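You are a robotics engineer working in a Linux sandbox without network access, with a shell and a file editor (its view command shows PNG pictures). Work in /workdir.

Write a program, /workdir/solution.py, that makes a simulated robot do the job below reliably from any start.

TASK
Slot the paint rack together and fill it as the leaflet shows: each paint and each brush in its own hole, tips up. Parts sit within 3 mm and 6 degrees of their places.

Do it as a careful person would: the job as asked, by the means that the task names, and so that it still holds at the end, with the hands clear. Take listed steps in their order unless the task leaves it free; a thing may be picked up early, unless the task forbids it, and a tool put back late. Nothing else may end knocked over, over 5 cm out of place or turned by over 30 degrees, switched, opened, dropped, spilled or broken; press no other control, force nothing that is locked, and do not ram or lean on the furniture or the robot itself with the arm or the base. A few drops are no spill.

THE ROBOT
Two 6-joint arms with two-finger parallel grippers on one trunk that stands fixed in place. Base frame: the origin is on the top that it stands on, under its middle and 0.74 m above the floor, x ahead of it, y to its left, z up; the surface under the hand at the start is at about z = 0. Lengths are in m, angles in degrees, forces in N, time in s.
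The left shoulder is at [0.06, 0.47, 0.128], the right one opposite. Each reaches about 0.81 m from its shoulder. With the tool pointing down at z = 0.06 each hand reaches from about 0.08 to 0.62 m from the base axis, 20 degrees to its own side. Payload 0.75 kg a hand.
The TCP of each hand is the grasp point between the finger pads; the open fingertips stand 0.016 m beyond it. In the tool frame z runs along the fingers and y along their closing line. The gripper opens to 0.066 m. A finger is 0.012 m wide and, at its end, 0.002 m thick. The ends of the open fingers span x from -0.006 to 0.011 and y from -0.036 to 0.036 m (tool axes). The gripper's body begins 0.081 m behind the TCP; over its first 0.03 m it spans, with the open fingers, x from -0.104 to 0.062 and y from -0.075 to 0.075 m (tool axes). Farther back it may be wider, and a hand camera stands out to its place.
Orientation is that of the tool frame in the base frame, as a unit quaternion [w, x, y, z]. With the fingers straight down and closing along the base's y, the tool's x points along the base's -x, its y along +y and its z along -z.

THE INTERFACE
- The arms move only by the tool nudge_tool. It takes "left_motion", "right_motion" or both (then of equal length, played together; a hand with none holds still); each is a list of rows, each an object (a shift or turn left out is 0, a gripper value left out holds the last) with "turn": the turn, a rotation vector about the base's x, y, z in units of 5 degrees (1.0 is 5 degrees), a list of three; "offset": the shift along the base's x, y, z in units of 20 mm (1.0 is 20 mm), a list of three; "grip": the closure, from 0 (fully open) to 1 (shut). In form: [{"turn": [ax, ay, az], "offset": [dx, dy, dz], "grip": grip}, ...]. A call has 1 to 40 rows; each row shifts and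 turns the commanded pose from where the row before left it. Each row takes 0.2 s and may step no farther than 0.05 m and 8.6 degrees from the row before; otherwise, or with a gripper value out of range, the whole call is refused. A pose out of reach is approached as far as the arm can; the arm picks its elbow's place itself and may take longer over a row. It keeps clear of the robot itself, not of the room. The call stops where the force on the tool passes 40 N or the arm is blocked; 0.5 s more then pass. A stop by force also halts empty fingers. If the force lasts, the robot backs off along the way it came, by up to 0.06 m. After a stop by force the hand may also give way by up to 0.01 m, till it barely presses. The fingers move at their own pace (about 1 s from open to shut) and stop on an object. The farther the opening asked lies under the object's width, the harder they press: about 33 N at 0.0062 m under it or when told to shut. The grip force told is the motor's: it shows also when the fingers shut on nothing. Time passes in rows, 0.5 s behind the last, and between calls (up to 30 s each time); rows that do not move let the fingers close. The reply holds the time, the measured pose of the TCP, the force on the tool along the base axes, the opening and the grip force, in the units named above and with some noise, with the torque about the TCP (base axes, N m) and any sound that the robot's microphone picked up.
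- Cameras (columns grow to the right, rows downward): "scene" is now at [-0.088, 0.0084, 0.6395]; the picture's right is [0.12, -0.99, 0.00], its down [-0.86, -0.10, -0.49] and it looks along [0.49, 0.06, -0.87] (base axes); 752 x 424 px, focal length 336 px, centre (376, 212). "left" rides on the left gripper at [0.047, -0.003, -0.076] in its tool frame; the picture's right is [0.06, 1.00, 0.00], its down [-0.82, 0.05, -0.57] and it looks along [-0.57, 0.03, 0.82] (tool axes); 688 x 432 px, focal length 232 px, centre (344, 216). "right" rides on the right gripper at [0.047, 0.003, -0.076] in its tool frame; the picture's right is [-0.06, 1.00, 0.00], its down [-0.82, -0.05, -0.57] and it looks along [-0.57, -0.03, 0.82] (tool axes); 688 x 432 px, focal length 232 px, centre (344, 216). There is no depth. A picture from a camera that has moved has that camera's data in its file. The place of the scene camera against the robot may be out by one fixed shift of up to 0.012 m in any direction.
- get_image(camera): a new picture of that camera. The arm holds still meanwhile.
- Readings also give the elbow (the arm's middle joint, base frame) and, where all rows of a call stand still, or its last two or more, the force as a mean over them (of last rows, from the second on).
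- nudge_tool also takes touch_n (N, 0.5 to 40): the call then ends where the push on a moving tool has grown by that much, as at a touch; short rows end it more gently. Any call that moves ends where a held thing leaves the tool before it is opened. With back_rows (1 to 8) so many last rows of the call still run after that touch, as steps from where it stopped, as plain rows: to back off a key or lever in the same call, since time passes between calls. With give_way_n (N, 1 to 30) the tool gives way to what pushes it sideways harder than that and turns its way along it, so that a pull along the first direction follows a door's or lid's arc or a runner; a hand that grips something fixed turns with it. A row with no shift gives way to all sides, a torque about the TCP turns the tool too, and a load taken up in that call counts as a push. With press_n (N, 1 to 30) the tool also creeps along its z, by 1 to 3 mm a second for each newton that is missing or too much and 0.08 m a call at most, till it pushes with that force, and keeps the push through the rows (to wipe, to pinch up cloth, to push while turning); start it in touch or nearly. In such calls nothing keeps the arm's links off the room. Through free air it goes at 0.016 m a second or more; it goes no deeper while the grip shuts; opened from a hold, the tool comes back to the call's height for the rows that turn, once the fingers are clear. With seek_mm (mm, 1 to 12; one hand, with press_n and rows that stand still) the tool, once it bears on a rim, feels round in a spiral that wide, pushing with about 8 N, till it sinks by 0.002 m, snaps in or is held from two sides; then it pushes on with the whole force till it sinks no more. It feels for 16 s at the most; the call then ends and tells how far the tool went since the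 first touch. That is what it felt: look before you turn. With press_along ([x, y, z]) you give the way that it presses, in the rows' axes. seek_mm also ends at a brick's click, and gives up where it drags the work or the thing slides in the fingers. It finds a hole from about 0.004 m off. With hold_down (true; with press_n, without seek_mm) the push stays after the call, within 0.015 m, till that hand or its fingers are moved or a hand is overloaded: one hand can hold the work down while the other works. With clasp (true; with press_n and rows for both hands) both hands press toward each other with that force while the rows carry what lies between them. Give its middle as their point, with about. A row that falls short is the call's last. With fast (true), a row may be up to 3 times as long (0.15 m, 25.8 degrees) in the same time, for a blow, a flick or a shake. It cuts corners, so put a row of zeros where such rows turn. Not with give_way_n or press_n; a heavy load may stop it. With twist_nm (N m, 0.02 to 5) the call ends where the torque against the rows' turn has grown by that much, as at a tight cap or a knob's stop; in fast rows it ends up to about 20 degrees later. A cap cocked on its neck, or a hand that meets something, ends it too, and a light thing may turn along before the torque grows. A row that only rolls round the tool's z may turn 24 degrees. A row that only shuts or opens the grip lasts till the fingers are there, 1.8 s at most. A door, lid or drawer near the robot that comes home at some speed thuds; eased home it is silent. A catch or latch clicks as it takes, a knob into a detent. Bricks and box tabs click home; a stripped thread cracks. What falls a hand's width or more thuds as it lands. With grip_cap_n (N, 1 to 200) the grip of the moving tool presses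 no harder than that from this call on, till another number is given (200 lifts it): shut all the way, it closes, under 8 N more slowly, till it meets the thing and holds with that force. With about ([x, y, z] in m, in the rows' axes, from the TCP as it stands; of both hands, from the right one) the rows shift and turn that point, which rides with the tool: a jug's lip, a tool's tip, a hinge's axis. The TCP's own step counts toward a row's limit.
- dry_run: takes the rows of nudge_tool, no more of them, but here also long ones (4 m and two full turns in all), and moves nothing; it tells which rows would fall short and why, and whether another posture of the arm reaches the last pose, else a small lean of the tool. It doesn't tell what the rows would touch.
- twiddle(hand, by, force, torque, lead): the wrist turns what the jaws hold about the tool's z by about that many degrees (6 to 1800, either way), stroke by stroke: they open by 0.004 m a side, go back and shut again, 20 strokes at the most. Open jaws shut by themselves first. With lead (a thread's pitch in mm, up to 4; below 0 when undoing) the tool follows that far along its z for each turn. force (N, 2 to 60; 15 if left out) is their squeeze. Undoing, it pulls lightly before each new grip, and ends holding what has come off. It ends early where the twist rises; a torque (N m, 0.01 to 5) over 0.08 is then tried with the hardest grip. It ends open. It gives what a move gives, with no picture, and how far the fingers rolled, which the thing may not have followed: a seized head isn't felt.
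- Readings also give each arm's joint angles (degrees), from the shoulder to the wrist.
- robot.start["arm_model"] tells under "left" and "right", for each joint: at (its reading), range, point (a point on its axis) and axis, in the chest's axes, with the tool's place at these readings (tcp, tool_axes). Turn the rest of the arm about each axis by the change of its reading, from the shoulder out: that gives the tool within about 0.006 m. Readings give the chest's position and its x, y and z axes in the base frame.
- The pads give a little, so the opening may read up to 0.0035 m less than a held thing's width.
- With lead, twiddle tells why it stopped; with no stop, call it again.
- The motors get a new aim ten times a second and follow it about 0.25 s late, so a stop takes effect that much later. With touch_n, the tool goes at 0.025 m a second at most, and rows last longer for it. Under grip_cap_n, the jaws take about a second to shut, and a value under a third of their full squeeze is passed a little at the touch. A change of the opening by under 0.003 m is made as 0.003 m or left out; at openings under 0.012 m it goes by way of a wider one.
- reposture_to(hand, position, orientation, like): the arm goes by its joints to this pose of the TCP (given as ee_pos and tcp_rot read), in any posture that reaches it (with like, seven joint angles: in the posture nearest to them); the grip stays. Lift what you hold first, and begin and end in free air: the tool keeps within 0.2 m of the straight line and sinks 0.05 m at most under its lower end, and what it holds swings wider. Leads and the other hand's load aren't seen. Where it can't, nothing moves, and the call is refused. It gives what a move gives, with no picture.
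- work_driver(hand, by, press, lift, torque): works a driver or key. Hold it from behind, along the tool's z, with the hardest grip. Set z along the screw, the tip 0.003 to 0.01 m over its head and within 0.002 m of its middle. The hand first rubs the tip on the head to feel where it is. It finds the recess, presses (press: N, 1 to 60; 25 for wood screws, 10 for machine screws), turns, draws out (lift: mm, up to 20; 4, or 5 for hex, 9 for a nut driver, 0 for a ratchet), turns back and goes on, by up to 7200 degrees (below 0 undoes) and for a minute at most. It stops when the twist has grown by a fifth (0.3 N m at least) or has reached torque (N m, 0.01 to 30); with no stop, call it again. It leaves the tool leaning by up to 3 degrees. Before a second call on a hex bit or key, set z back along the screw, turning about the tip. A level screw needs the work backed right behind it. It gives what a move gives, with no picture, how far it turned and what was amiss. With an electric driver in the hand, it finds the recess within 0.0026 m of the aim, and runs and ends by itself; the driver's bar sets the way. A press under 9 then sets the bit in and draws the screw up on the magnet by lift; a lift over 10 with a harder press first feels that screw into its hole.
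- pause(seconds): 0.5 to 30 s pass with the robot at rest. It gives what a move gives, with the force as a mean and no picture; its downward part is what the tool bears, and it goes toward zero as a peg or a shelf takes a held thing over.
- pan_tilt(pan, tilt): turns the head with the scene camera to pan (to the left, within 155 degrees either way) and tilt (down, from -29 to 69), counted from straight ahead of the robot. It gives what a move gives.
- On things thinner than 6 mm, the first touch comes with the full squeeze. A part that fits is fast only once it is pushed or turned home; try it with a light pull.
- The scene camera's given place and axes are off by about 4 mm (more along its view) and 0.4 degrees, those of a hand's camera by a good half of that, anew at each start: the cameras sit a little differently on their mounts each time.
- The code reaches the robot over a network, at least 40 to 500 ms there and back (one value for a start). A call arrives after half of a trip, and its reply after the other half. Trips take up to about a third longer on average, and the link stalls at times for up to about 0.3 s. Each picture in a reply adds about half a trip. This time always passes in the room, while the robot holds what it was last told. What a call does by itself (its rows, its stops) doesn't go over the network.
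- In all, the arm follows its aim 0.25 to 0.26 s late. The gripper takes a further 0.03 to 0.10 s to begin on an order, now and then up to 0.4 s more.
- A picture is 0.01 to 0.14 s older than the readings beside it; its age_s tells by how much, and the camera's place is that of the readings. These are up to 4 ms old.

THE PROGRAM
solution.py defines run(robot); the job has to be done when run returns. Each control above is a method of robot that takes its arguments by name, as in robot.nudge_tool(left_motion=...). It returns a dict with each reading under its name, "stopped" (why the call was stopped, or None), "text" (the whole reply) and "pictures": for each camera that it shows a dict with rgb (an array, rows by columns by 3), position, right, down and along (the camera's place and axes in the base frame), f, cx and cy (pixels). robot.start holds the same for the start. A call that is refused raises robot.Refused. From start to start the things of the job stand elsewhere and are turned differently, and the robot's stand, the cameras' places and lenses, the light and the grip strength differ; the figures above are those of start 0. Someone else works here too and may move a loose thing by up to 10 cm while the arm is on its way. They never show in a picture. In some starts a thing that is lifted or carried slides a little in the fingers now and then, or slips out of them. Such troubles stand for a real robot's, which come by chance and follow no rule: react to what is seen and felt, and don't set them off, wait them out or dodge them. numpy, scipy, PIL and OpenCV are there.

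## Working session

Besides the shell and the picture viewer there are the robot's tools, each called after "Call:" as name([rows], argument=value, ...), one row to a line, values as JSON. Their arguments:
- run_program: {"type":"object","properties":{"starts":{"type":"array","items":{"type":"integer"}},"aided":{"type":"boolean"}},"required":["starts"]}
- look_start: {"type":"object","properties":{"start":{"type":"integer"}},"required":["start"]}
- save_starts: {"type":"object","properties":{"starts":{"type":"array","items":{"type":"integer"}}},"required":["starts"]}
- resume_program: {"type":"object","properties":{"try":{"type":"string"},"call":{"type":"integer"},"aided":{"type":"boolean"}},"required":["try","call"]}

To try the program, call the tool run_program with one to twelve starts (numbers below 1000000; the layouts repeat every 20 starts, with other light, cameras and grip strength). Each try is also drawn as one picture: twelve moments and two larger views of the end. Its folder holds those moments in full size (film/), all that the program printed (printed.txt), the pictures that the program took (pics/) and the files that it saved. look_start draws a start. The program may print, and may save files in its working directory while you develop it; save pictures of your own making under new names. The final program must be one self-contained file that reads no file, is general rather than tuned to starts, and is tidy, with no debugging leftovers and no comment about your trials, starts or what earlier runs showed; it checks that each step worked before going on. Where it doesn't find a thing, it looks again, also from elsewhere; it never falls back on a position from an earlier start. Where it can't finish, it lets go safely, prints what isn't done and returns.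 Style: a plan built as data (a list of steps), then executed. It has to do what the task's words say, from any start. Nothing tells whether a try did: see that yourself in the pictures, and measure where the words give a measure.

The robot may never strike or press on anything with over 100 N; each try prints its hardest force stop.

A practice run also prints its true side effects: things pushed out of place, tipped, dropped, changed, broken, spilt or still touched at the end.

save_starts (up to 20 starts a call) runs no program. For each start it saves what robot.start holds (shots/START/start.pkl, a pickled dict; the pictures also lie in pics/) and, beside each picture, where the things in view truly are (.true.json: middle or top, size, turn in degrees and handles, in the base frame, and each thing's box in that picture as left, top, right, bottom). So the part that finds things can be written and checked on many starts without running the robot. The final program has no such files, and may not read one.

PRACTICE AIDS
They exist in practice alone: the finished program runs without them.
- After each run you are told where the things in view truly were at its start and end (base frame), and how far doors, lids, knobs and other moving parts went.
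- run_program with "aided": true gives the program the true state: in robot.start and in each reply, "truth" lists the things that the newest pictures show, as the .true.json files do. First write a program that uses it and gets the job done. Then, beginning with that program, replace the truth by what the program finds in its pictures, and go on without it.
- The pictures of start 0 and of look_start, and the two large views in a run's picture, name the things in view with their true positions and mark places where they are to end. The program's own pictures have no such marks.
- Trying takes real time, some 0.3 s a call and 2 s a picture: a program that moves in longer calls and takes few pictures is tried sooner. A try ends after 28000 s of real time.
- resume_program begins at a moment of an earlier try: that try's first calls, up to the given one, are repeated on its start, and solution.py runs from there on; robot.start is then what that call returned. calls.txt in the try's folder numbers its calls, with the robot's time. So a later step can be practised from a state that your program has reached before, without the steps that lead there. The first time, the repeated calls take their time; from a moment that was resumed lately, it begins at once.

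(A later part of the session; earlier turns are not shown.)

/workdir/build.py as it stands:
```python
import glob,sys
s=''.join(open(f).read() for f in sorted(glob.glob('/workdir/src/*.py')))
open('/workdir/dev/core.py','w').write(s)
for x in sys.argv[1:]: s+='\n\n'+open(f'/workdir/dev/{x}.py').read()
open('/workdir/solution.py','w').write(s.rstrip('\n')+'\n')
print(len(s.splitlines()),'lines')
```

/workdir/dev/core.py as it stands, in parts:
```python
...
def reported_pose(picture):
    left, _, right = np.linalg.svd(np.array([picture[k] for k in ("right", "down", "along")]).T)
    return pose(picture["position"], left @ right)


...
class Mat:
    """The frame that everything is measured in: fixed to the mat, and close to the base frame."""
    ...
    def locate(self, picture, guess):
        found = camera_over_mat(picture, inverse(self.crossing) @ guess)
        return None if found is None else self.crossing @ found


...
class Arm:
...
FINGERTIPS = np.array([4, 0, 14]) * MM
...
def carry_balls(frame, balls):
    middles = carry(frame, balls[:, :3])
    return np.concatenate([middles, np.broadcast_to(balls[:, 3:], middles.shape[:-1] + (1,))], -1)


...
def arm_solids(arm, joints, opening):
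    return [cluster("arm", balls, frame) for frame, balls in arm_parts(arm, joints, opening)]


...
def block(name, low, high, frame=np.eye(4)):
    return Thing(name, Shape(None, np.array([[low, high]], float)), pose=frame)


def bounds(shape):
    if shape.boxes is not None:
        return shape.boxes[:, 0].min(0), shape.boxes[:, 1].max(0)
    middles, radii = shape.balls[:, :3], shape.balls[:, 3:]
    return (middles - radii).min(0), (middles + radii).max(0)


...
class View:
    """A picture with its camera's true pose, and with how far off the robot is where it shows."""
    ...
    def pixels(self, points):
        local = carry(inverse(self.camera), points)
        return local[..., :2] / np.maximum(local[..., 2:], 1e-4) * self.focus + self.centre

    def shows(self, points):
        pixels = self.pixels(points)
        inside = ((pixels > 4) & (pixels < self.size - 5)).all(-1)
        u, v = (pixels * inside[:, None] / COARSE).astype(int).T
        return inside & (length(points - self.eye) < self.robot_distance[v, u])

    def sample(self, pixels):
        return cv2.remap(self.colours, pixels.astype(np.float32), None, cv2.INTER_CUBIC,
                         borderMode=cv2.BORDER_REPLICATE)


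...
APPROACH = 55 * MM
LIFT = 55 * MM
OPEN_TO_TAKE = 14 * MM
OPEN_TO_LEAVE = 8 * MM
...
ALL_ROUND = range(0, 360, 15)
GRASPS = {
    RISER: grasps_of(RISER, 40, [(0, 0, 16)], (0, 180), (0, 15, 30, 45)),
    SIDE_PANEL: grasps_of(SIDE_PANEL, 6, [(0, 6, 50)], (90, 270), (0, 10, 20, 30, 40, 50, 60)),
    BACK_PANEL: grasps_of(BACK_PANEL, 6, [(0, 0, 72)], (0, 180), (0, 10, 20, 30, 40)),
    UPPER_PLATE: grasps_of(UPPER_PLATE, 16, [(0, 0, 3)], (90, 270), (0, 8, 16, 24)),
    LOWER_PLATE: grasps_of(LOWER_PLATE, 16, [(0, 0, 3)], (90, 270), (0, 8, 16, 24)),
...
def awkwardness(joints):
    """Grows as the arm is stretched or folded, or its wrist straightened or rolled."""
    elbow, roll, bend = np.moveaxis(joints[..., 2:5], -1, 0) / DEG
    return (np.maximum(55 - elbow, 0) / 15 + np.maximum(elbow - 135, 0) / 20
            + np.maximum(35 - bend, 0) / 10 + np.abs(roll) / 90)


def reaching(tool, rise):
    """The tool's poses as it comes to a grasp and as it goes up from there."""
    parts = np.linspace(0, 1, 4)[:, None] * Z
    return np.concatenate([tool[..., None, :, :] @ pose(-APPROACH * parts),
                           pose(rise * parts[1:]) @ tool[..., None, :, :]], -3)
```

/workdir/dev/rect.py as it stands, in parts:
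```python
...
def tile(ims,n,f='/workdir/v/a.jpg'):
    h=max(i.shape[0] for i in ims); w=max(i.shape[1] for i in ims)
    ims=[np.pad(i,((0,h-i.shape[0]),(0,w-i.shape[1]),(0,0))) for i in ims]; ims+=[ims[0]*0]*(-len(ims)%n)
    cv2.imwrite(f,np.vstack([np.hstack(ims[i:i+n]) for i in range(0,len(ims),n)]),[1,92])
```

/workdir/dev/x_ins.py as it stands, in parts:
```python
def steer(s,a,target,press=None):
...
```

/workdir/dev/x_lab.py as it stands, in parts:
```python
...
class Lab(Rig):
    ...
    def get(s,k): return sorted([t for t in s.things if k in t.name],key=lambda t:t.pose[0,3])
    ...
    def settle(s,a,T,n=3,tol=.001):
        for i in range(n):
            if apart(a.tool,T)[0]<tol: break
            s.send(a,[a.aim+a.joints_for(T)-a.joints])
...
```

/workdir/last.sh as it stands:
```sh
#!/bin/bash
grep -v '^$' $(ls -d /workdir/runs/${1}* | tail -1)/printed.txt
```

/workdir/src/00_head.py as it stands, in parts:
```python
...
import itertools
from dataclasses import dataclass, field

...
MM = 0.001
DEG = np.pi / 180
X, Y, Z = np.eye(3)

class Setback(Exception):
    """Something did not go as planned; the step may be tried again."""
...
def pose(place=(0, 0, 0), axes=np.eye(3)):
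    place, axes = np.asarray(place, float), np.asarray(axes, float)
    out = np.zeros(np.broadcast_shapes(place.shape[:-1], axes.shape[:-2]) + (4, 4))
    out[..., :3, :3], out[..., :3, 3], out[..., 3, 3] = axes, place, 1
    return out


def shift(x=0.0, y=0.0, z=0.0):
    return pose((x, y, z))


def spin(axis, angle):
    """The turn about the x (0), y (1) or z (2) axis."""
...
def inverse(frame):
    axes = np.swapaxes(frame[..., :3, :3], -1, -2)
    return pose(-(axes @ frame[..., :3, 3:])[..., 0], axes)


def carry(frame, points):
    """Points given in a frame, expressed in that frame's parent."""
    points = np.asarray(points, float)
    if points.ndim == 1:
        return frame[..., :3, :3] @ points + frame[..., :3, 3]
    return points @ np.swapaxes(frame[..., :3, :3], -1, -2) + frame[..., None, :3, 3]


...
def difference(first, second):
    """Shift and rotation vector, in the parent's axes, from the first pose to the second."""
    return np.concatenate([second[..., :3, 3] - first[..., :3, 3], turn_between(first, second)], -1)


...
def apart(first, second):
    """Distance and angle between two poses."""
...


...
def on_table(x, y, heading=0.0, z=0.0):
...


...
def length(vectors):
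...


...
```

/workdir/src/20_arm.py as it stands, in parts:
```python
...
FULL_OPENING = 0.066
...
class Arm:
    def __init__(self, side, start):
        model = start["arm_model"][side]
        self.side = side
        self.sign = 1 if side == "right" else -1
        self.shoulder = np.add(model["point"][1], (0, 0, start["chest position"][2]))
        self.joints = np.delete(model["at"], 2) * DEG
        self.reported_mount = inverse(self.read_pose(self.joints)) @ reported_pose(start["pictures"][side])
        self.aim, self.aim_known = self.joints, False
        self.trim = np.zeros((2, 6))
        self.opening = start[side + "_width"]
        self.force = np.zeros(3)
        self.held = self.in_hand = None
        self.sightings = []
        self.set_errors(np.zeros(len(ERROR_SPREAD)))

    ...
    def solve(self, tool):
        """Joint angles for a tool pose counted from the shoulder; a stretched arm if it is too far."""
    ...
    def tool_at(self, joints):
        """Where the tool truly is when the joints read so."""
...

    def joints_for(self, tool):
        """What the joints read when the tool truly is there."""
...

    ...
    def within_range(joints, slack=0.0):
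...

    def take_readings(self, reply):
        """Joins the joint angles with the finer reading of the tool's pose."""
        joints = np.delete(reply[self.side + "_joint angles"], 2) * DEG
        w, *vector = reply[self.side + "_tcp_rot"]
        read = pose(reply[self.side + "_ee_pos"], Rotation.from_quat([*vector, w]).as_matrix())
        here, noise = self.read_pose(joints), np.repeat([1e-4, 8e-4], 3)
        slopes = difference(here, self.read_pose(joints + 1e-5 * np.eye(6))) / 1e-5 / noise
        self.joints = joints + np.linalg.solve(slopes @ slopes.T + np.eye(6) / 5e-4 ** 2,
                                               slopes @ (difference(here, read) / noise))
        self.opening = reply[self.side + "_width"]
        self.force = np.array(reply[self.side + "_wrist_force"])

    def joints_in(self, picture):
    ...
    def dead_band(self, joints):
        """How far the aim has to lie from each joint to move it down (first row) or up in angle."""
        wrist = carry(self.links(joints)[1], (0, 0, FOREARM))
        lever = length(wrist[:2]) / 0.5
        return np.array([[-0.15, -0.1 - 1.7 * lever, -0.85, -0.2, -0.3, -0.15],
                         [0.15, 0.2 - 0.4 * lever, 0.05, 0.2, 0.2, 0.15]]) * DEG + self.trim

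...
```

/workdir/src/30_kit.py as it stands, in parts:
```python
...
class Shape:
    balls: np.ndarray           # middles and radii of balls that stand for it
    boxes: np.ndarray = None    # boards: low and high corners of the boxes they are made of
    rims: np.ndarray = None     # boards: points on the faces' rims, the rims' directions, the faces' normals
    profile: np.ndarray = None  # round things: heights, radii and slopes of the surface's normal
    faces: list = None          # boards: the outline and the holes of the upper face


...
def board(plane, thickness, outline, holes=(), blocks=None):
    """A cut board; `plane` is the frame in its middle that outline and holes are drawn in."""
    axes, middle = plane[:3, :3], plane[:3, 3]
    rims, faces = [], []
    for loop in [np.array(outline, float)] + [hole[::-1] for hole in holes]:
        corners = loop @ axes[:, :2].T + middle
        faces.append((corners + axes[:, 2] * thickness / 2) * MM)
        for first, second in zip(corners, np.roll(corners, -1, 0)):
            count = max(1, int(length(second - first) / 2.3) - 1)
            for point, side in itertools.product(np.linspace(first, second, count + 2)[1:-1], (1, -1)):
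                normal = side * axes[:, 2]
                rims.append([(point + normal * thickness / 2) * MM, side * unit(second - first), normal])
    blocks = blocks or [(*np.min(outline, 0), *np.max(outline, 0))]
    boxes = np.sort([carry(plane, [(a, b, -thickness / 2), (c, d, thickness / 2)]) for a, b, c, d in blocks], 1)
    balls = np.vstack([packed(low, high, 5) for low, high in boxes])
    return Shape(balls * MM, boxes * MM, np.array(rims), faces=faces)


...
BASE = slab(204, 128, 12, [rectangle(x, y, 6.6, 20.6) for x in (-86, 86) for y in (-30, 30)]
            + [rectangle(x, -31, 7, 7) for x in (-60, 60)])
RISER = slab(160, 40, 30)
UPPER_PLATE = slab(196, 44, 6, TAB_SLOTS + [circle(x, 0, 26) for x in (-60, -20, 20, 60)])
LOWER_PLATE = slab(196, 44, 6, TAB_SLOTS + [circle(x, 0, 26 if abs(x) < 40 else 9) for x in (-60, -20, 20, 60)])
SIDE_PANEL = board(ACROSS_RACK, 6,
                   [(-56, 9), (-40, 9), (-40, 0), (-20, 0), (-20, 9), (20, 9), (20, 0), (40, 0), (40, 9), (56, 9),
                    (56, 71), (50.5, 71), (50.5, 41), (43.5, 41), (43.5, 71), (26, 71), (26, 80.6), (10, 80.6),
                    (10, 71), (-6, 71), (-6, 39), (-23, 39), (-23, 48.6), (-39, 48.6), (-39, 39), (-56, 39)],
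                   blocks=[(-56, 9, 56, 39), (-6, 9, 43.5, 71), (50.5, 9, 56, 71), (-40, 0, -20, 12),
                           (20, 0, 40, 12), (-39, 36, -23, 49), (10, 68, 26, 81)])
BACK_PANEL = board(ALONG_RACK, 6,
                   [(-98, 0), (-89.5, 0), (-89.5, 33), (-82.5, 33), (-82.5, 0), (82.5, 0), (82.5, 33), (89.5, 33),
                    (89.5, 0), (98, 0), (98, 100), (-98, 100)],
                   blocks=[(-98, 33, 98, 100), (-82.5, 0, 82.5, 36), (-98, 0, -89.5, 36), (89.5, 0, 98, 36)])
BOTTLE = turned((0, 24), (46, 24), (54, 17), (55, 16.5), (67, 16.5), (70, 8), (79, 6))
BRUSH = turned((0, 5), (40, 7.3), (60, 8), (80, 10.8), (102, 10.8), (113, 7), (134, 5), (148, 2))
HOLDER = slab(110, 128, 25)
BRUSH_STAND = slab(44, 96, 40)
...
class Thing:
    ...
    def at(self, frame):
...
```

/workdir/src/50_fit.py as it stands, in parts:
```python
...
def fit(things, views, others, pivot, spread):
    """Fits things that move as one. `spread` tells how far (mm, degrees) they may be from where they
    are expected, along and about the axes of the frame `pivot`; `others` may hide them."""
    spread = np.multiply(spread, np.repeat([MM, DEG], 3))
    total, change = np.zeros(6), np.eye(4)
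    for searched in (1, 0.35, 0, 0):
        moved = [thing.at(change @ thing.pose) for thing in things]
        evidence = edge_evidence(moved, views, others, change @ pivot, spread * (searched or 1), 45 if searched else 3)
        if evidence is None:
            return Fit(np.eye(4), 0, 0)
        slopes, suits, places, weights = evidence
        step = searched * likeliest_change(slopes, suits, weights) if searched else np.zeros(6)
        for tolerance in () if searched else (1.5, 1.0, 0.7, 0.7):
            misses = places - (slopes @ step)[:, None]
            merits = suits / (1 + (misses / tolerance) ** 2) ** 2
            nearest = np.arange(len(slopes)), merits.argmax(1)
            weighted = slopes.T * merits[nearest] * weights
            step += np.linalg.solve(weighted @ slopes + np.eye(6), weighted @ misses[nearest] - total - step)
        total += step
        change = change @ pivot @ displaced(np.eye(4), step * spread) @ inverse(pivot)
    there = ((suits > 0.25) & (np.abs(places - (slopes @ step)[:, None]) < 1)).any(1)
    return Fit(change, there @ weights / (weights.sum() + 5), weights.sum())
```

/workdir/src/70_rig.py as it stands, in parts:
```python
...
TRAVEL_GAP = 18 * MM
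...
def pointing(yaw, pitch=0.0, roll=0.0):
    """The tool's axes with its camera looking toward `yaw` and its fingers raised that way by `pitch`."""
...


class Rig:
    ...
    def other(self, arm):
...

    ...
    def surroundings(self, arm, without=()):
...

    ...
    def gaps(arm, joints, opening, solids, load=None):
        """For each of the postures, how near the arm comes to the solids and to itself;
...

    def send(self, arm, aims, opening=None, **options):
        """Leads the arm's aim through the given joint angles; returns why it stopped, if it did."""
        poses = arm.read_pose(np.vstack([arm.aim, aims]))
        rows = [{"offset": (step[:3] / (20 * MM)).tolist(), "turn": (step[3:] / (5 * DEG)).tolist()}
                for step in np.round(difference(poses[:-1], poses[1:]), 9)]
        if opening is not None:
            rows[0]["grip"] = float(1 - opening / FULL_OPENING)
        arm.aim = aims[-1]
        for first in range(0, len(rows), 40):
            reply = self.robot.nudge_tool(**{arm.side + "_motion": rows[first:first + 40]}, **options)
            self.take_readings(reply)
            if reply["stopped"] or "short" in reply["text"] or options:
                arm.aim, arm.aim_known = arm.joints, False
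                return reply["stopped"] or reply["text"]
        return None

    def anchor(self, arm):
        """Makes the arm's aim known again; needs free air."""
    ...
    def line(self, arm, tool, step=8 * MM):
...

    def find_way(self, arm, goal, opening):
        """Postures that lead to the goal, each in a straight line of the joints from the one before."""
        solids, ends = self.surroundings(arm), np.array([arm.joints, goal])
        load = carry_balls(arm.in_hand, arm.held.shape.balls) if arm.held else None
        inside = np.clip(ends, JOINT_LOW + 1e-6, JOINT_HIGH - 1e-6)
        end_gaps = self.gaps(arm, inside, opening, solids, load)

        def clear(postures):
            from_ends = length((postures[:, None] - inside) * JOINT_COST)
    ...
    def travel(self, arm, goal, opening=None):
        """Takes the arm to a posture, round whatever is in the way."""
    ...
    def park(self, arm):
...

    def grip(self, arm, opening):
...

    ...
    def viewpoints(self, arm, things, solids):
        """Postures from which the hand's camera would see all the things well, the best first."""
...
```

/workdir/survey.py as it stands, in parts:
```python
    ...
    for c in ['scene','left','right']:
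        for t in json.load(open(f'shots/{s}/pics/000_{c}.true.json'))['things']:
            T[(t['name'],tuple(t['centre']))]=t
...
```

```bash
cd /workdir
python3 - <<'E'
s=open('/workdir/src/20_arm.py').read()
s=s.replace('''[[-0.15, -0.1 - 1.7 * lever, -0.85, -0.2, -0.3, -0.15],
                         [0.15, 0.2 - 0.4 * lever, 0.05, 0.2, 0.2, 0.15]]) * DEG + self.trim''','''[[-0.24, -0.1 - 1.7 * lever, -0.9, -0.2, -0.3, -0.2],
                         [0.08, 0.15 - 0.5 * lever, -0.05, 0.2, 0.3, 0.15]]) * DEG''').replace("        self.trim = np.zeros((2, 6))\n","").replace("        self.force = np.zeros(3)\n","").replace('''        self.force = np.array(reply[self.side + "_wrist_force"])\n''','')
s=s.rstrip('\n')+'''

    def aim_toward(self, goal, carried, tolerance):
        """The next aim that brings a frame carried by the tool nearer to its goal. As few joints as
        will do are stirred, harder each time that they stick; the others rest in their dead bands."""
        here = self.tool @ carried
        wanted = difference(here, goal) / tolerance
        slopes = difference(here, self.tool_at(self.joints + 1e-4 * np.eye(6)) @ carried) / 1e-4 / tolerance
        stirred = np.array(list(itertools.product((0, 1), repeat=6)))
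        effects = stirred[:, :, None] * slopes
        steps = np.linalg.solve(effects @ np.swapaxes(effects, 1, 2) + np.eye(6) / DEG ** 2,
                                effects @ wanted[:, None])[..., 0]
        costs = length(steps @ slopes - wanted) ** 2 + length(steps / DEG) ** 2 + stirred @ (1, 3, 1.5, 2, 3, 1)
        step = steps[np.argmin(costs)]
        low, high = self.dead_band(self.joints)
        rest, half = self.joints + (low + high) / 2, (high - low) / 2
        push = np.clip(np.sign(step) * (self.aim - rest) + 0.05 * DEG, 0.8 * half, half + 0.6 * DEG)
        return rest + np.sign(step) * push + 0.7 * np.clip(step, -2 * DEG, 2 * DEG)


'''
open('/workdir/src/20_arm.py','w').write(s)
s=open('/workdir/src/70_rig.py').read()
s=s.replace('''if reply["stopped"] or "short" in reply["text"] or options:''','''if reply["stopped"] or "commanded pose is now" in reply["text"]:''').replace(', **options','')
s=s.replace('''    def find_way(''','''    def settle(self, arm, goal, carried, tolerance, tries=8):
        """Steers a frame carried by the tool to its goal; `tolerance` is in mm and degrees."""
        tolerance = np.multiply(tolerance, UNITS)
        for _ in range(tries):
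            if (np.abs(difference(arm.tool @ carried, goal)) < tolerance).all():
                return
            if self.send(arm, [arm.aim_toward(goal, carried, tolerance / 2.5)]):
                raise Setback(f"the {arm.side} arm was stopped")

    def relax(self, arm):
        self.send(arm, [arm.joints + arm.dead_band(arm.joints).mean(0)])

    def find_way(''')
open('/workdir/src/70_rig.py','w').write(s)
s=open('/workdir/src/00_head.py').read()
s=s.replace('X, Y, Z = np.eye(3)','UNITS = np.repeat([MM, DEG], 3)\nX, Y, Z = np.eye(3)').replace('dataclass, field','dataclass')
open('/workdir/src/00_head.py','w').write(s)
s=open('/workdir/src/50_fit.py').read()
s=s.replace('np.repeat([MM, DEG], 3)','UNITS')
open('/workdir/src/50_fit.py','w').write(s)
s=open('/workdir/src/30_kit.py').read()
s=s.replace('    faces: list = None          # boards: the outline and the holes of the upper face\n','').replace('rims, faces = [], []','rims = []').replace('        faces.append((corners + axes[:, 2] * thickness / 2) * MM)\n','').replace(', faces=faces','')
open('/workdir/src/30_kit.py','w').write(s)
E
cat > src/90_work.py <<'E'
# ------------------------------------------------------------------------------------------------
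# The work: taking a thing, bringing it to the rack and sliding it in
# ------------------------------------------------------------------------------------------------

@dataclass
class Step:
    name: str
    shape: Shape
    colour: str
    place: tuple  # where its foot belongs in the rack (mm)
    entries: tuple  # the heights over that place (mm) at which it enters a slot or hole

    @property
    def rise(self):
        return max(self.entries[0] + 20, 52) * MM

    @property
    def seats(self):
        """The poses in the rack in which the thing is right."""
        turns = {SIDE_PANEL: [0], BOTTLE: ALL_ROUND, BRUSH: ALL_ROUND}.get(self.shape, [0, 180])
        return pose(np.multiply(self.place, MM)) @ spin(2, np.multiply(turns, DEG))


@dataclass
class Route:
    cost: float
    arm: Arm
    grasp: Grasp
    end: np.ndarray


class Worker(Lookout):
    # ---- choosing a grasp ----

    def crowding(self, arm, tool, rise, opening, thing):
        """What it costs that the hand comes near other things at this grasp."""
        solids = self.solids([thing]) + self.trunk + [self.table.at(shift(z=-6 * MM))]
        postures = arm.joints_for(reaching(tool, rise))
        gap = min(self.gaps(arm, postures, opening, solids).min(),
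                  self.gaps(arm, postures, opening, self.walls).min() - 5 * MM)
        return np.inf if gap < 1 * MM else max(0, 1 - gap / (12 * MM)) ** 2 * 2

    def route(self, thing, start, ends, rise, arms=None, grasps=None):
        """The best arm and grasp to take the thing from `start` (None if it is held) to one of the ends."""
        grasps, options, known = grasps or GRASPS[thing.shape], [], {}
        tools = np.array([grasp.tool for grasp in grasps])

        def reach(arm, frame, height):
            postures = arm.joints_for(reaching(frame @ tools, height))
            return np.where(arm.within_range(postures).all(-1), awkwardness(postures).mean(-1), np.inf)

        def crowding(arm, tool, height, opening):
            key = (arm.side, *np.round(tool[:3].ravel(), 3))
            if key not in known:
                known[key] = self.crowding(arm, tool, height, opening, thing)
            return known[key]

        for arm in arms or self.arms:
            taking = np.array([grasp.cost for grasp in grasps]) + (0 if start is None else reach(arm, start, LIFT) / 2)
            for end in ends:
                costs = taking + reach(arm, end, rise)
                options += [Route(cost, arm, grasp, end) for cost, grasp in zip(costs, grasps) if cost < np.inf]
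        best, least = None, np.inf
        for option in sorted(options, key=lambda option: option.cost):
            if option.cost >= least:
                break
            arm, grasp = option.arm, option.grasp
            if start is not None:
                option.cost += crowding(arm, start @ grasp.tool, LIFT, grasp.width + OPEN_TO_TAKE)
            if option.cost < least:
                option.cost += crowding(arm, option.end @ grasp.tool, rise, grasp.width + OPEN_TO_LEAVE)
            if option.cost < least:
                best, least = option, option.cost
        return best

    # ---- taking and leaving ----

    def take(self, thing, route):
        arm, grasp, tips = route.arm, route.grasp, pose(FINGERTIPS)
        self.park(self.other(arm))
        self.travel(arm, arm.joints_for(thing.pose @ grasp.tool @ shift(z=-APPROACH)), grasp.width + OPEN_TO_TAKE)
        self.confirm(thing, [self.look(arm), self.look()])
        tool = thing.pose @ grasp.tool
        for short in (14 * MM, 0):
            self.line(arm, tool @ shift(z=-short), 4 * MM)
            self.settle(arm, tool @ shift(z=-short) @ tips, tips, (0.8, 0.8, 3 if short else 1, 1.5, 1.5, 1))
        self.relax(arm)
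        self.grip(arm, 0)
        if abs(arm.opening - grasp.width) > 3.5 * MM:
            self.leave(arm, grasp.width + OPEN_TO_TAKE)
            raise Setback("the fingers did not close on it")
        arm.held, arm.in_hand, arm.held_width = thing, inverse(arm.tool) @ thing.pose, arm.opening
        self.line(arm, shift(z=LIFT) @ arm.tool, 4 * MM)

    def leave(self, arm, opening):
        self.relax(arm)
        arm.held = None
        self.grip(arm, opening)
        self.line(arm, arm.tool @ shift(z=-APPROACH), 4 * MM)

    def measure_held(self, arm):
        """Measures the rack and the thing in the fingers with the cameras of both hands."""
        views, thing = [self.look(each) for each in self.arms], arm.held
        self.confirm(self.base, views)
        for scale in (1, 4):
            found = fit([thing], views, self.solids([thing]), arm.tool @ pose(FINGERTIPS),
                        np.multiply((2, 1, 2, 2, 3, 1.5), scale))
            if found.match > 0.45:
                thing.pose = found.change @ thing.pose
                arm.in_hand = inverse(arm.tool) @ thing.pose
                return
        raise Setback("it can't be made out in the fingers")

    # ---- sliding in ----

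    def watch(self, arm, seat):
        """Brings the other hand's camera to where it sees the thing and the rack, out of the arm's way."""
        helper, thing, tool = self.other(arm), arm.held, seat @ inverse(arm.in_hand)
        solids = self.surroundings(helper, [thing, self.base])
        for joints in arm.joints_for(reaching(tool, 0)[[0, 3]]):
            solids += arm_solids(arm, joints, arm.opening)
        self.go_and_see(helper, [thing, self.base], solids)

    def lower(self, arm, seat, entries):
        """Steers the held thing down through its slots or holes; tells whether it came home."""
        thing = arm.held
        half_length = bounds(thing.shape)[1][:2].max()
        tolerance = np.array([0.5, 0.5, 1.5, 0.9, 0.9, min(0.5 * MM / half_length / DEG, 2)])

        def height():
            return (thing.pose[2, 3] - seat[2, 3]) / MM

        for entry in (*entries, 0):
            if height() > entry + 9:
                self.line(arm, shift(z=(entry + 6) * MM) @ seat @ inverse(arm.in_hand), 3 * MM)
            if entry:
                self.settle(arm, shift(z=(entry + 4) * MM) @ seat, arm.in_hand, tolerance * (1, 1, 2, 1, 1, 1))
            stalls = 0
            while height() > (entry - 5 if entry else 1.5 if stalls > 1 else -0.5):
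                before = height()
                self.settle(arm, shift(z=(before - 2.5) * MM) @ seat, arm.in_hand, tolerance, tries=1)
                stalls += height() > before - 0.4
                if stalls > 9:
                    return False
        return True

    def slide_in(self, arm, step, end):
        thing, place = arm.held, inverse(self.base.pose) @ end

        def over_seat(height):
            return shift(z=height) @ self.base.pose @ place @ inverse(arm.in_hand)

        self.travel(arm, arm.joints_for(over_seat(step.rise)))
        self.watch(arm, end)
        self.measure_held(arm)
        self.line(arm, over_seat(step.rise))
        for _ in range(4):
            self.line(arm, over_seat((step.entries[0] + 10) * MM), 4 * MM)
            self.measure_held(arm)
            if self.lower(arm, self.base.pose @ place, step.entries):
                self.leave(arm, arm.opening + OPEN_TO_LEAVE)
                thing.pose = self.base.pose @ place
                return
        self.line(arm, over_seat(step.rise), 4 * MM)
        raise Setback("it would not slide in")

    def check_seated(self, thing):
        views = [self.look(arm) for arm in self.arms]
        self.rack.append(thing)
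        self.confirm(self.base, views)
        found = fit([thing], views, self.solids([thing]), thing.pose, (1.5, 1.5, 2, 1.5, 1.5, 1))
        distance, angle = apart(thing.pose, found.change @ thing.pose)
        if found.match < 0.35 or distance > 2.8 * MM or angle > 5 * DEG:
            self.rack.remove(thing)
            thing.pose = found.change @ thing.pose
            raise Setback("it does not sit in its place")

    def carry_out(self, step):
        thing = self.named[step.name]
        self.inspect(thing)
        route = self.route(thing, thing.pose, self.base.pose @ step.seats, step.rise)
        if route is None:
            raise Setback("no arm can bring it to its place")
        self.take(thing, route)
        self.slide_in(route.arm, step, route.end)
        self.check_seated(thing)


E
cat > src/95_plan.py <<'E'
# ------------------------------------------------------------------------------------------------
# The leaflet, step by step
# ------------------------------------------------------------------------------------------------

PLAN = [
    Step("riser", RISER, "wood", (0, 18, 12), (10,)),
    Step("first side panel", SIDE_PANEL, "wood", (86, 0, 3), (9,)),
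    Step("second side panel", SIDE_PANEL, "wood", (-86, 0, 3), (9,)),
    Step("back panel", BACK_PANEL, "wood", (0, 47, 12), (62, 32)),
    Step("lower plate", LOWER_PLATE, "wood", (0, -31, 42), (10,)),
    Step("upper plate", UPPER_PLATE, "wood", (0, 18, 74), (10,)),
    Step("black paint", BOTTLE, "black", (-60, 18, 42), (38,)),
    Step("grey paint", BOTTLE, "grey", (-20, 18, 42), (38,)),
    Step("white paint", BOTTLE, "white", (20, 18, 42), (38,)),
    Step("yellow paint", BOTTLE, "yellow", (60, 18, 42), (38,)),
    Step("brown paint", BOTTLE, "brown", (-20, -31, 12), (36,)),
    Step("green paint", BOTTLE, "green", (20, -31, 12), (36,)),
    Step("orange brush", BRUSH, "orange", (-60, -31, 3), (45, 9)),
    Step("teal brush", BRUSH, "teal", (60, -31, 3), (45, 9)),
]
E
cat > src/75_lookout.py <<'E'
# The left hand's tour, mirrored for the right: x, y, z (m), yaw, pitch, roll (degrees).
TOUR = [(0.29, 0.16, 0.24, -45, 15, 10), (0.2, 0.16, 0.22, 10, 10, 0), (0.16, 0.2, 0.22, -130, -10, -15),
        (0.24, 0.28, 0.22, -185, 0, 0), (0.33, 0.32, 0.22, -100, -20, 10), (0.44, 0.38, 0.24, 0, 0, 0),
        (0.36, 0.34, 0.25, 50, -20, 0)]


class Lookout(Rig):
    def tour(self, arm):
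        views = []
        for x, y, z, *angles in TOUR:
            mirror = -arm.sign
            tool = shift(x, mirror * y, z) @ pointing(*np.multiply(angles, (mirror, 1, mirror)) * DEG)
            joints = arm.joints_for(tool)
            if self.gaps(arm, joints, FULL_OPENING, self.surroundings(arm)) > TRAVEL_GAP:
                self.travel(arm, joints, FULL_OPENING)
                views.append(self.look(arm))
        self.park(arm)
        return views + [self.look(arm)]

    def go_and_see(self, arm, things, solids):
        for joints in self.viewpoints(arm, things, solids)[:3]:
            if self.find_way(arm, joints, FULL_OPENING) is not None:
                return self.travel(arm, joints, FULL_OPENING)
        raise Setback("no place to see it from")

    def confirm(self, thing, views):
        group = self.rack if thing is self.base else [thing]
        found = fit(group, views, self.solids(group), thing.pose, (2, 2, 0.1, 0.05, 0.05, 1))
        if found.match < 0.35:
            raise Setback(f"the {thing.name} is not where it was")
        for member in group:
            member.pose = found.change @ member.pose

    def inspect(self, thing):
        pass


E
cat > dev/x_full.py <<'E'
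import pickle,time,traceback
np.set_printoptions(suppress=True,linewidth=200,legacy='1.25',precision=2)
def show(T): return np.round(np.r_[T[:3,3]*1000,Rotation.from_matrix(T[:3,:3]).as_euler('xyz')/DEG],1)
class Spy:
    def __init__(s,r): s.r=r; s.start=r.start; s.Refused=r.Refused; s.truth={}; s.note(r.start); s.last=None; s.n=0
    def note(s,rep):
        for t in rep.get('truth') or []: s.truth[(t['name'],tuple(t['centre']) if 'side' in t['name'] else 0)]=t
    def __getattr__(s,k):
        def f(**kw):
            s.n+=1; rep=getattr(s.r,k)(**kw); s.note(rep); s.last=rep
            x=[l for l in rep['text'].split('\n') if not l.startswith(('left_','right_','chest','head','time','left joints','right joints'))]
            if x and k!='get_image': print('  !!',s.n,x)
            return rep
        return f
LOG=[]
_fit=fit
def fit(things,views,others,pivot,spread):
    f=_fit(things,views,others,pivot,spread); t=things[0]
    if VERB: print('  fit',t.name,[v.id for v in views],difference(t.pose,f.change@t.pose)/UNITS,round(f.match,2),int(f.edges))
    return f
class Lab(Worker):
    def look(s,a=None):
        v=Worker.look(s,a); v.rgb=s.robot.last['pictures'][a.side if a else 'scene']['rgb']; v.things=[(t.name,t.pose) for t in s.things]; v.id=len(LOG); v.cam=a.side if a else 'scene'; LOG.append({k:x for k,x in v.__dict__.items() if k!='colours'}); return v
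    def lower(s,a,seat,e):
        n=s.robot.n; s.seat=seat; r=Worker.lower(s,a,seat,e); s.seat=None; print('  lower',r,n,s.robot.n-n,show(inverse(seat)@a.held.pose),'tips',carry(inverse(a.in_hand),FINGERTIPS)/MM,a.opening); return r
    seat=None
    def send(s,a,*k,**kw):
        r=Worker.send(s,a,*k,**kw)
        if s.seat is not None: print('   .',s.robot.n,show(inverse(s.seat)@a.held.pose))
        return r
def run(robot):
    global VERB
    VERB=False; s=Lab(Spy(robot))
    try:
        s.robot.pan_tilt(pan=0,tilt=60)
        V=[]
        for a in s.arms: V.append(s.look(a)); s.anchor(a)
        s.things=[block('leaflet',(.47,-.26,0),(.7,.26,.27)),block('all',(-1,-1,0),(1,.39,.15)),]
        s.things[1]=block('all',(-1,-.38,0),(1,.38,.15))
        s.park(s.arms[1])
        for a in s.arms: V+=s.tour(a)
        V.append(s.look()); print(len(V),'views')
        pickle.dump((LOG,list(s.robot.truth.values())),open('survey.pkl','wb'))
        T=list(s.robot.truth.values())
        def tp(k,i=0):
            t=sorted([t for t in T if k in t['name']],key=lambda t:t['centre'][0])[i]; return on_table(*t['centre'][:2],t['yaw']*DEG,t['centre'][2]-t['size'][2]/2)
        s.base=Thing('base',BASE,pose=tp('base')); s.rack=[s.base]
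        s.named={p.name:Thing(p.name,p.shape,p.colour,tp('side',int('second' in p.name)) if 'side' in p.name else tp(p.name.split()[0])) for p in PLAN}
        s.things=[s.base,*s.named.values(),Thing('holder',HOLDER,pose=tp('holder')),Thing('stand',BRUSH_STAND,pose=tp('stand'))]
        for t in s.things:
            if t.pose[2,3]<.002: t.pose[2,3]=0
            for i in range(2):
                f=fit([t],V,s.solids([t]),t.pose,(6,6,3,12,5,1) if 'plate' in t.name else (6,6,.1,.1,.1,1)); t.pose=f.change@t.pose
            print(t.name,show(t.pose),round(f.match,2))
        F=tp('leaflet'); s.things+=[block('leaflet',(-.21,-.097+.03*i,0),(.21,.1,.067*(i+1)),F) for i in range(4)]
        VERB=True
        for p in PLAN:
            print('STEP',p.name,s.robot.n); t0=time.process_time()
            try: s.carry_out(p)
            except Setback as e:
                print('SETBACK',e)
                if 'sit in' in str(e): s.rack.append(s.named[p.name])
                elif 'no arm' not in str(e): break
            print('  cpu',round(time.process_time()-t0,1))
        else:
            for a in s.arms: s.park(a)
    except Exception: print(traceback.format_exc())
    pickle.dump(LOG,open('log.pkl','wb')); print('\n'*3000)
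E
python3 build.py x_full
```

```text
1327 lines
```

Call:
run_program(starts=[7], aided=true)

```text
start 7: the program ran to its end; ended at 82 s after 37 calls; force stops 0; side effects: none; picture: runs/016_start7/film.png
truly, at the start (base frame, m): slotted rack base middle [0.354, -0.009, 0.011], turned -86.0 degrees; riser block middle [0.21, -0.264, 0.015], turned -94.0 degrees; stepped side panel middle [0.35, 0.212, 0.046], turned -180.0 degrees; stepped side panel middle [0.308, 0.212, 0.046], turned -180.0 degrees; notched back panel middle [0.392, 0.212, 0.055], turned -90.0 degrees; upper hole plate middle [0.385, -0.259, 0.017], turned -94.0 degrees; lower hole plate middle [0.058, -0.208, 0.003], turned 76.0 degrees; black paint dropper middle [0.238, 0.122, 0.04], turned 150.0 degrees; grey paint dropper middle [0.289, 0.319, 0.04], turned 62.0 degrees; white paint dropper middle [0.223, -0.052, 0.04], turned -33.0 degrees; yellow paint dropper middle [0.235, 0.354, 0.04], turned -8.0 degrees; brown paint dropper middle [0.225, -0.124, 0.04], turned 128.0 degrees; green paint dropper middle [0.23, 0.183, 0.04], turned -15.0 degrees; short orange brush middle [0.516, -0.354, 0.074], turned -99.0 degrees; short teal brush middle [0.524, -0.303, 0.074], turned -99.0 degrees; slotted parts holder middle [0.35, 0.212, 0.013], turned -90.0 degrees
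truly, at the end (base frame, m): slotted rack base middle [0.354, -0.009, 0.011], turned -86.0 degrees; riser block middle [0.21, -0.264, 0.015], turned -94.0 degrees; stepped side panel middle [0.35, 0.212, 0.046], turned -180.0 degrees; stepped side panel middle [0.308, 0.212, 0.046], turned -180.0 degrees; notched back panel middle [0.392, 0.212, 0.055], turned -90.0 degrees; upper hole plate middle [0.385, -0.259, 0.017], turned -94.0 degrees; lower hole plate middle [0.058, -0.208, 0.003], turned 76.0 degrees; black paint dropper middle [0.238, 0.122, 0.04], turned 150.0 degrees; grey paint dropper middle [0.289, 0.319, 0.04], turned 62.0 degrees; white paint dropper middle [0.223, -0.052, 0.04], turned -33.0 degrees; yellow paint dropper middle [0.235, 0.354, 0.04], turned -8.0 degrees; brown paint dropper middle [0.225, -0.124, 0.04], turned 128.0 degrees; green paint dropper middle [0.23, 0.183, 0.04], turned -15.0 degrees; short orange brush middle [0.516, -0.354, 0.074], turned -99.0 degrees; short teal brush middle [0.524, -0.303, 0.074], turned -99.0 degrees; ribbed parts rest middle [0.346, -0.256, 0.007], turned -94.0 degrees
```

```bash
cd /workdir && ./last.sh | tail -n +19 | grep -v '^   \.' | tr -s ' ' | cut -c1-300
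```

```text
Traceback (most recent call last):
 File "solution.py", line 1314, in run
 F=tp('leaflet'); s.things+=[block('leaflet',(-.21,-.097+.03*i,0),(.21,.1,.067*(i+1)),F) for i in range(4)]
 File "solution.py", line 1305, in tp
 t=sorted([t for t in T if k in t['name']],key=lambda t:t['centre'][0])[i]; return on_table(*t['centre'][:2],t['yaw']*DEG,t['centre'][2]-t['size'][2]/2)
 ~~~~~~~~~~~~~~~~~~~~~~~~~~~~~~~~~~~~~~~~~~~~~~~~~~~~~~~~~~~~~~~~~~~~^^^
IndexError: list index out of range
```

```bash
cd /workdir
cat >> dev/vt.py <<'E'
def load(d):
    v=View.__new__(View); v.__dict__.update(d); v.colours=cv2.GaussianBlur(v.rgb.astype(np.float32),(0,0),.6); return v
E
cat > t1.py <<'E'
from dev.vt import *
import json
# colour statistics of things in the 60 start pictures
out={}
for s in range(20):
    st=pickle.load(open(f'shots/{s}/start.pkl','rb')); mat=Mat(st['pictures'].values()); arms=[Arm(h,st) for h in('left','right')]
    balls=np.vstack([carry_balls(p.pose,p.shape.balls) for a in arms for p in arm_solids(a,a.joints,.066)])
    for c,pic in st['pictures'].items():
        v=View(pic,mat.locate(pic,reported_pose(pic)),balls); C=v.colours; r,g,b=cv2.split(C)
        m=np.median(C[(b>1.2*r+4)&(g>1.05*r)&(b>1.04*g)&(b>35)],0); out.setdefault('mat',[]).append(np.r_[m,m])
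        T=json.load(open(f'shots/{s}/pics/000_{c}.true.json'))['things']
        for t in T:
            n=t['name']; F=on_table(*t['centre'][:2],t['yaw']*DEG)
            if 'dropper' in n and not t['tilt']: sh,p,k=BOTTLE,[0,0,.036],n.split()[0]
            elif 'short' in n and c!='scene': sh,p,k=BRUSH,[0,0,.085],n.split()[1]
            elif 'base' in n: sh,p,k=BASE,[0,0,.012],'base'
            elif 'riser' in n: sh,p,k=RISER,[0,0,.03],'riser'
            elif 'stand' in n: sh,p,k=BRUSH_STAND,[-.012,0,.04],'stand'
            elif 'holder' in n: sh,p,k=HOLDER,[0,-.055,.025],'holder'
            else: continue
            f=fit([Thing(n,sh,pose=F)],[v],[],F,(2,2,.1,.1,.1,.5)); P=carry(f.change@F,[p])
            if f.match>.55 and v.shows(P)[0]:
                col=v.sample(v.pixels(P)[None])[0,0]; out.setdefault(k,[]).append(np.r_[col,col/m*(60,100,150)])
for k,x in out.items():
    x=np.array(x); y=x[:,3:]; print(k,len(x),'raw',np.median(x[:,:3],0).round(),'bal',np.median(y,0).round(),end=' ')
    for z in (x[:,:3],y):
        l=np.log(z+10); print('sd',np.round([l.mean(1).std(),(l[:,0]-l[:,1]).std(),(l[:,2]-l[:,1]).std()],2),end='')
    print()
E
python3 t1.py
```

```text
mat 60 raw [ 69.  93. 124.] bal [ 69.  93. 124.] sd [0.14 0.04 0.04]sd [0.14 0.04 0.04]
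base 50 raw [228. 209. 172.] bal [198. 228. 215.] sd [0.17 0.04 0.04]sd [0.2  0.03 0.02]
riser 21 raw [218. 202. 165.] bal [184. 206. 192.] sd [0.1  0.03 0.03]sd [0.11 0.01 0.01]
black 31 raw [27. 30. 35.] bal [22. 31. 42.] sd [0.16 0.08 0.07]sd [0.15 0.05 0.05]
grey 21 raw [ 90.  94. 100.] bal [ 80. 100. 121.] sd [0.14 0.04 0.04]sd [0.14 0.01 0.01]
white 29 raw [200. 198. 193.] bal [169. 209. 230.] sd [0.18 0.04 0.04]sd [0.15 0.02 0.02]
yellow 25 raw [148. 121.  48.] bal [126. 124.  56.] sd [0.17 0.03 0.07]sd [0.16 0.01 0.06]
brown 24 raw [77. 51. 38.] bal [68. 55. 45.] sd [0.13 0.04 0.07]sd [0.12 0.02 0.06]
green 27 raw [57. 96. 45.] bal [48. 99. 55.] sd [0.15 0.05 0.08]sd [0.15 0.03 0.08]
holder 18 raw [154. 124.  84.] bal [135. 129.  99.] sd [0.26 0.04 0.08]sd [0.26 0.04 0.07]
stand 4 raw [154. 112.  70.] bal [117. 110.  82.] sd [0.23 0.04 0.06]sd [0.19 0.02 0.03]
teal 2 raw [31. 81. 84.] bal [26. 80. 93.] sd [0.07 0.1  0.02]sd [0.02 0.12 0.01]
orange 1 raw [150.  72.  33.] bal [107.  65.  34.] sd [0. 0. 0.]sd [0. 0. 0.]
```

```bash
cd /workdir && cat > t2.py <<'E'
from dev.vt import *
L,T=pickle.load(open('runs/016_start7/survey.pkl','rb')); print(len(L))
tile([cv2.resize(l['rgb'][:,:,::-1],(344,216),interpolation=cv2.INTER_AREA) for l in L[2:]],4)
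E
python3 t2.py
```

```text
18
```

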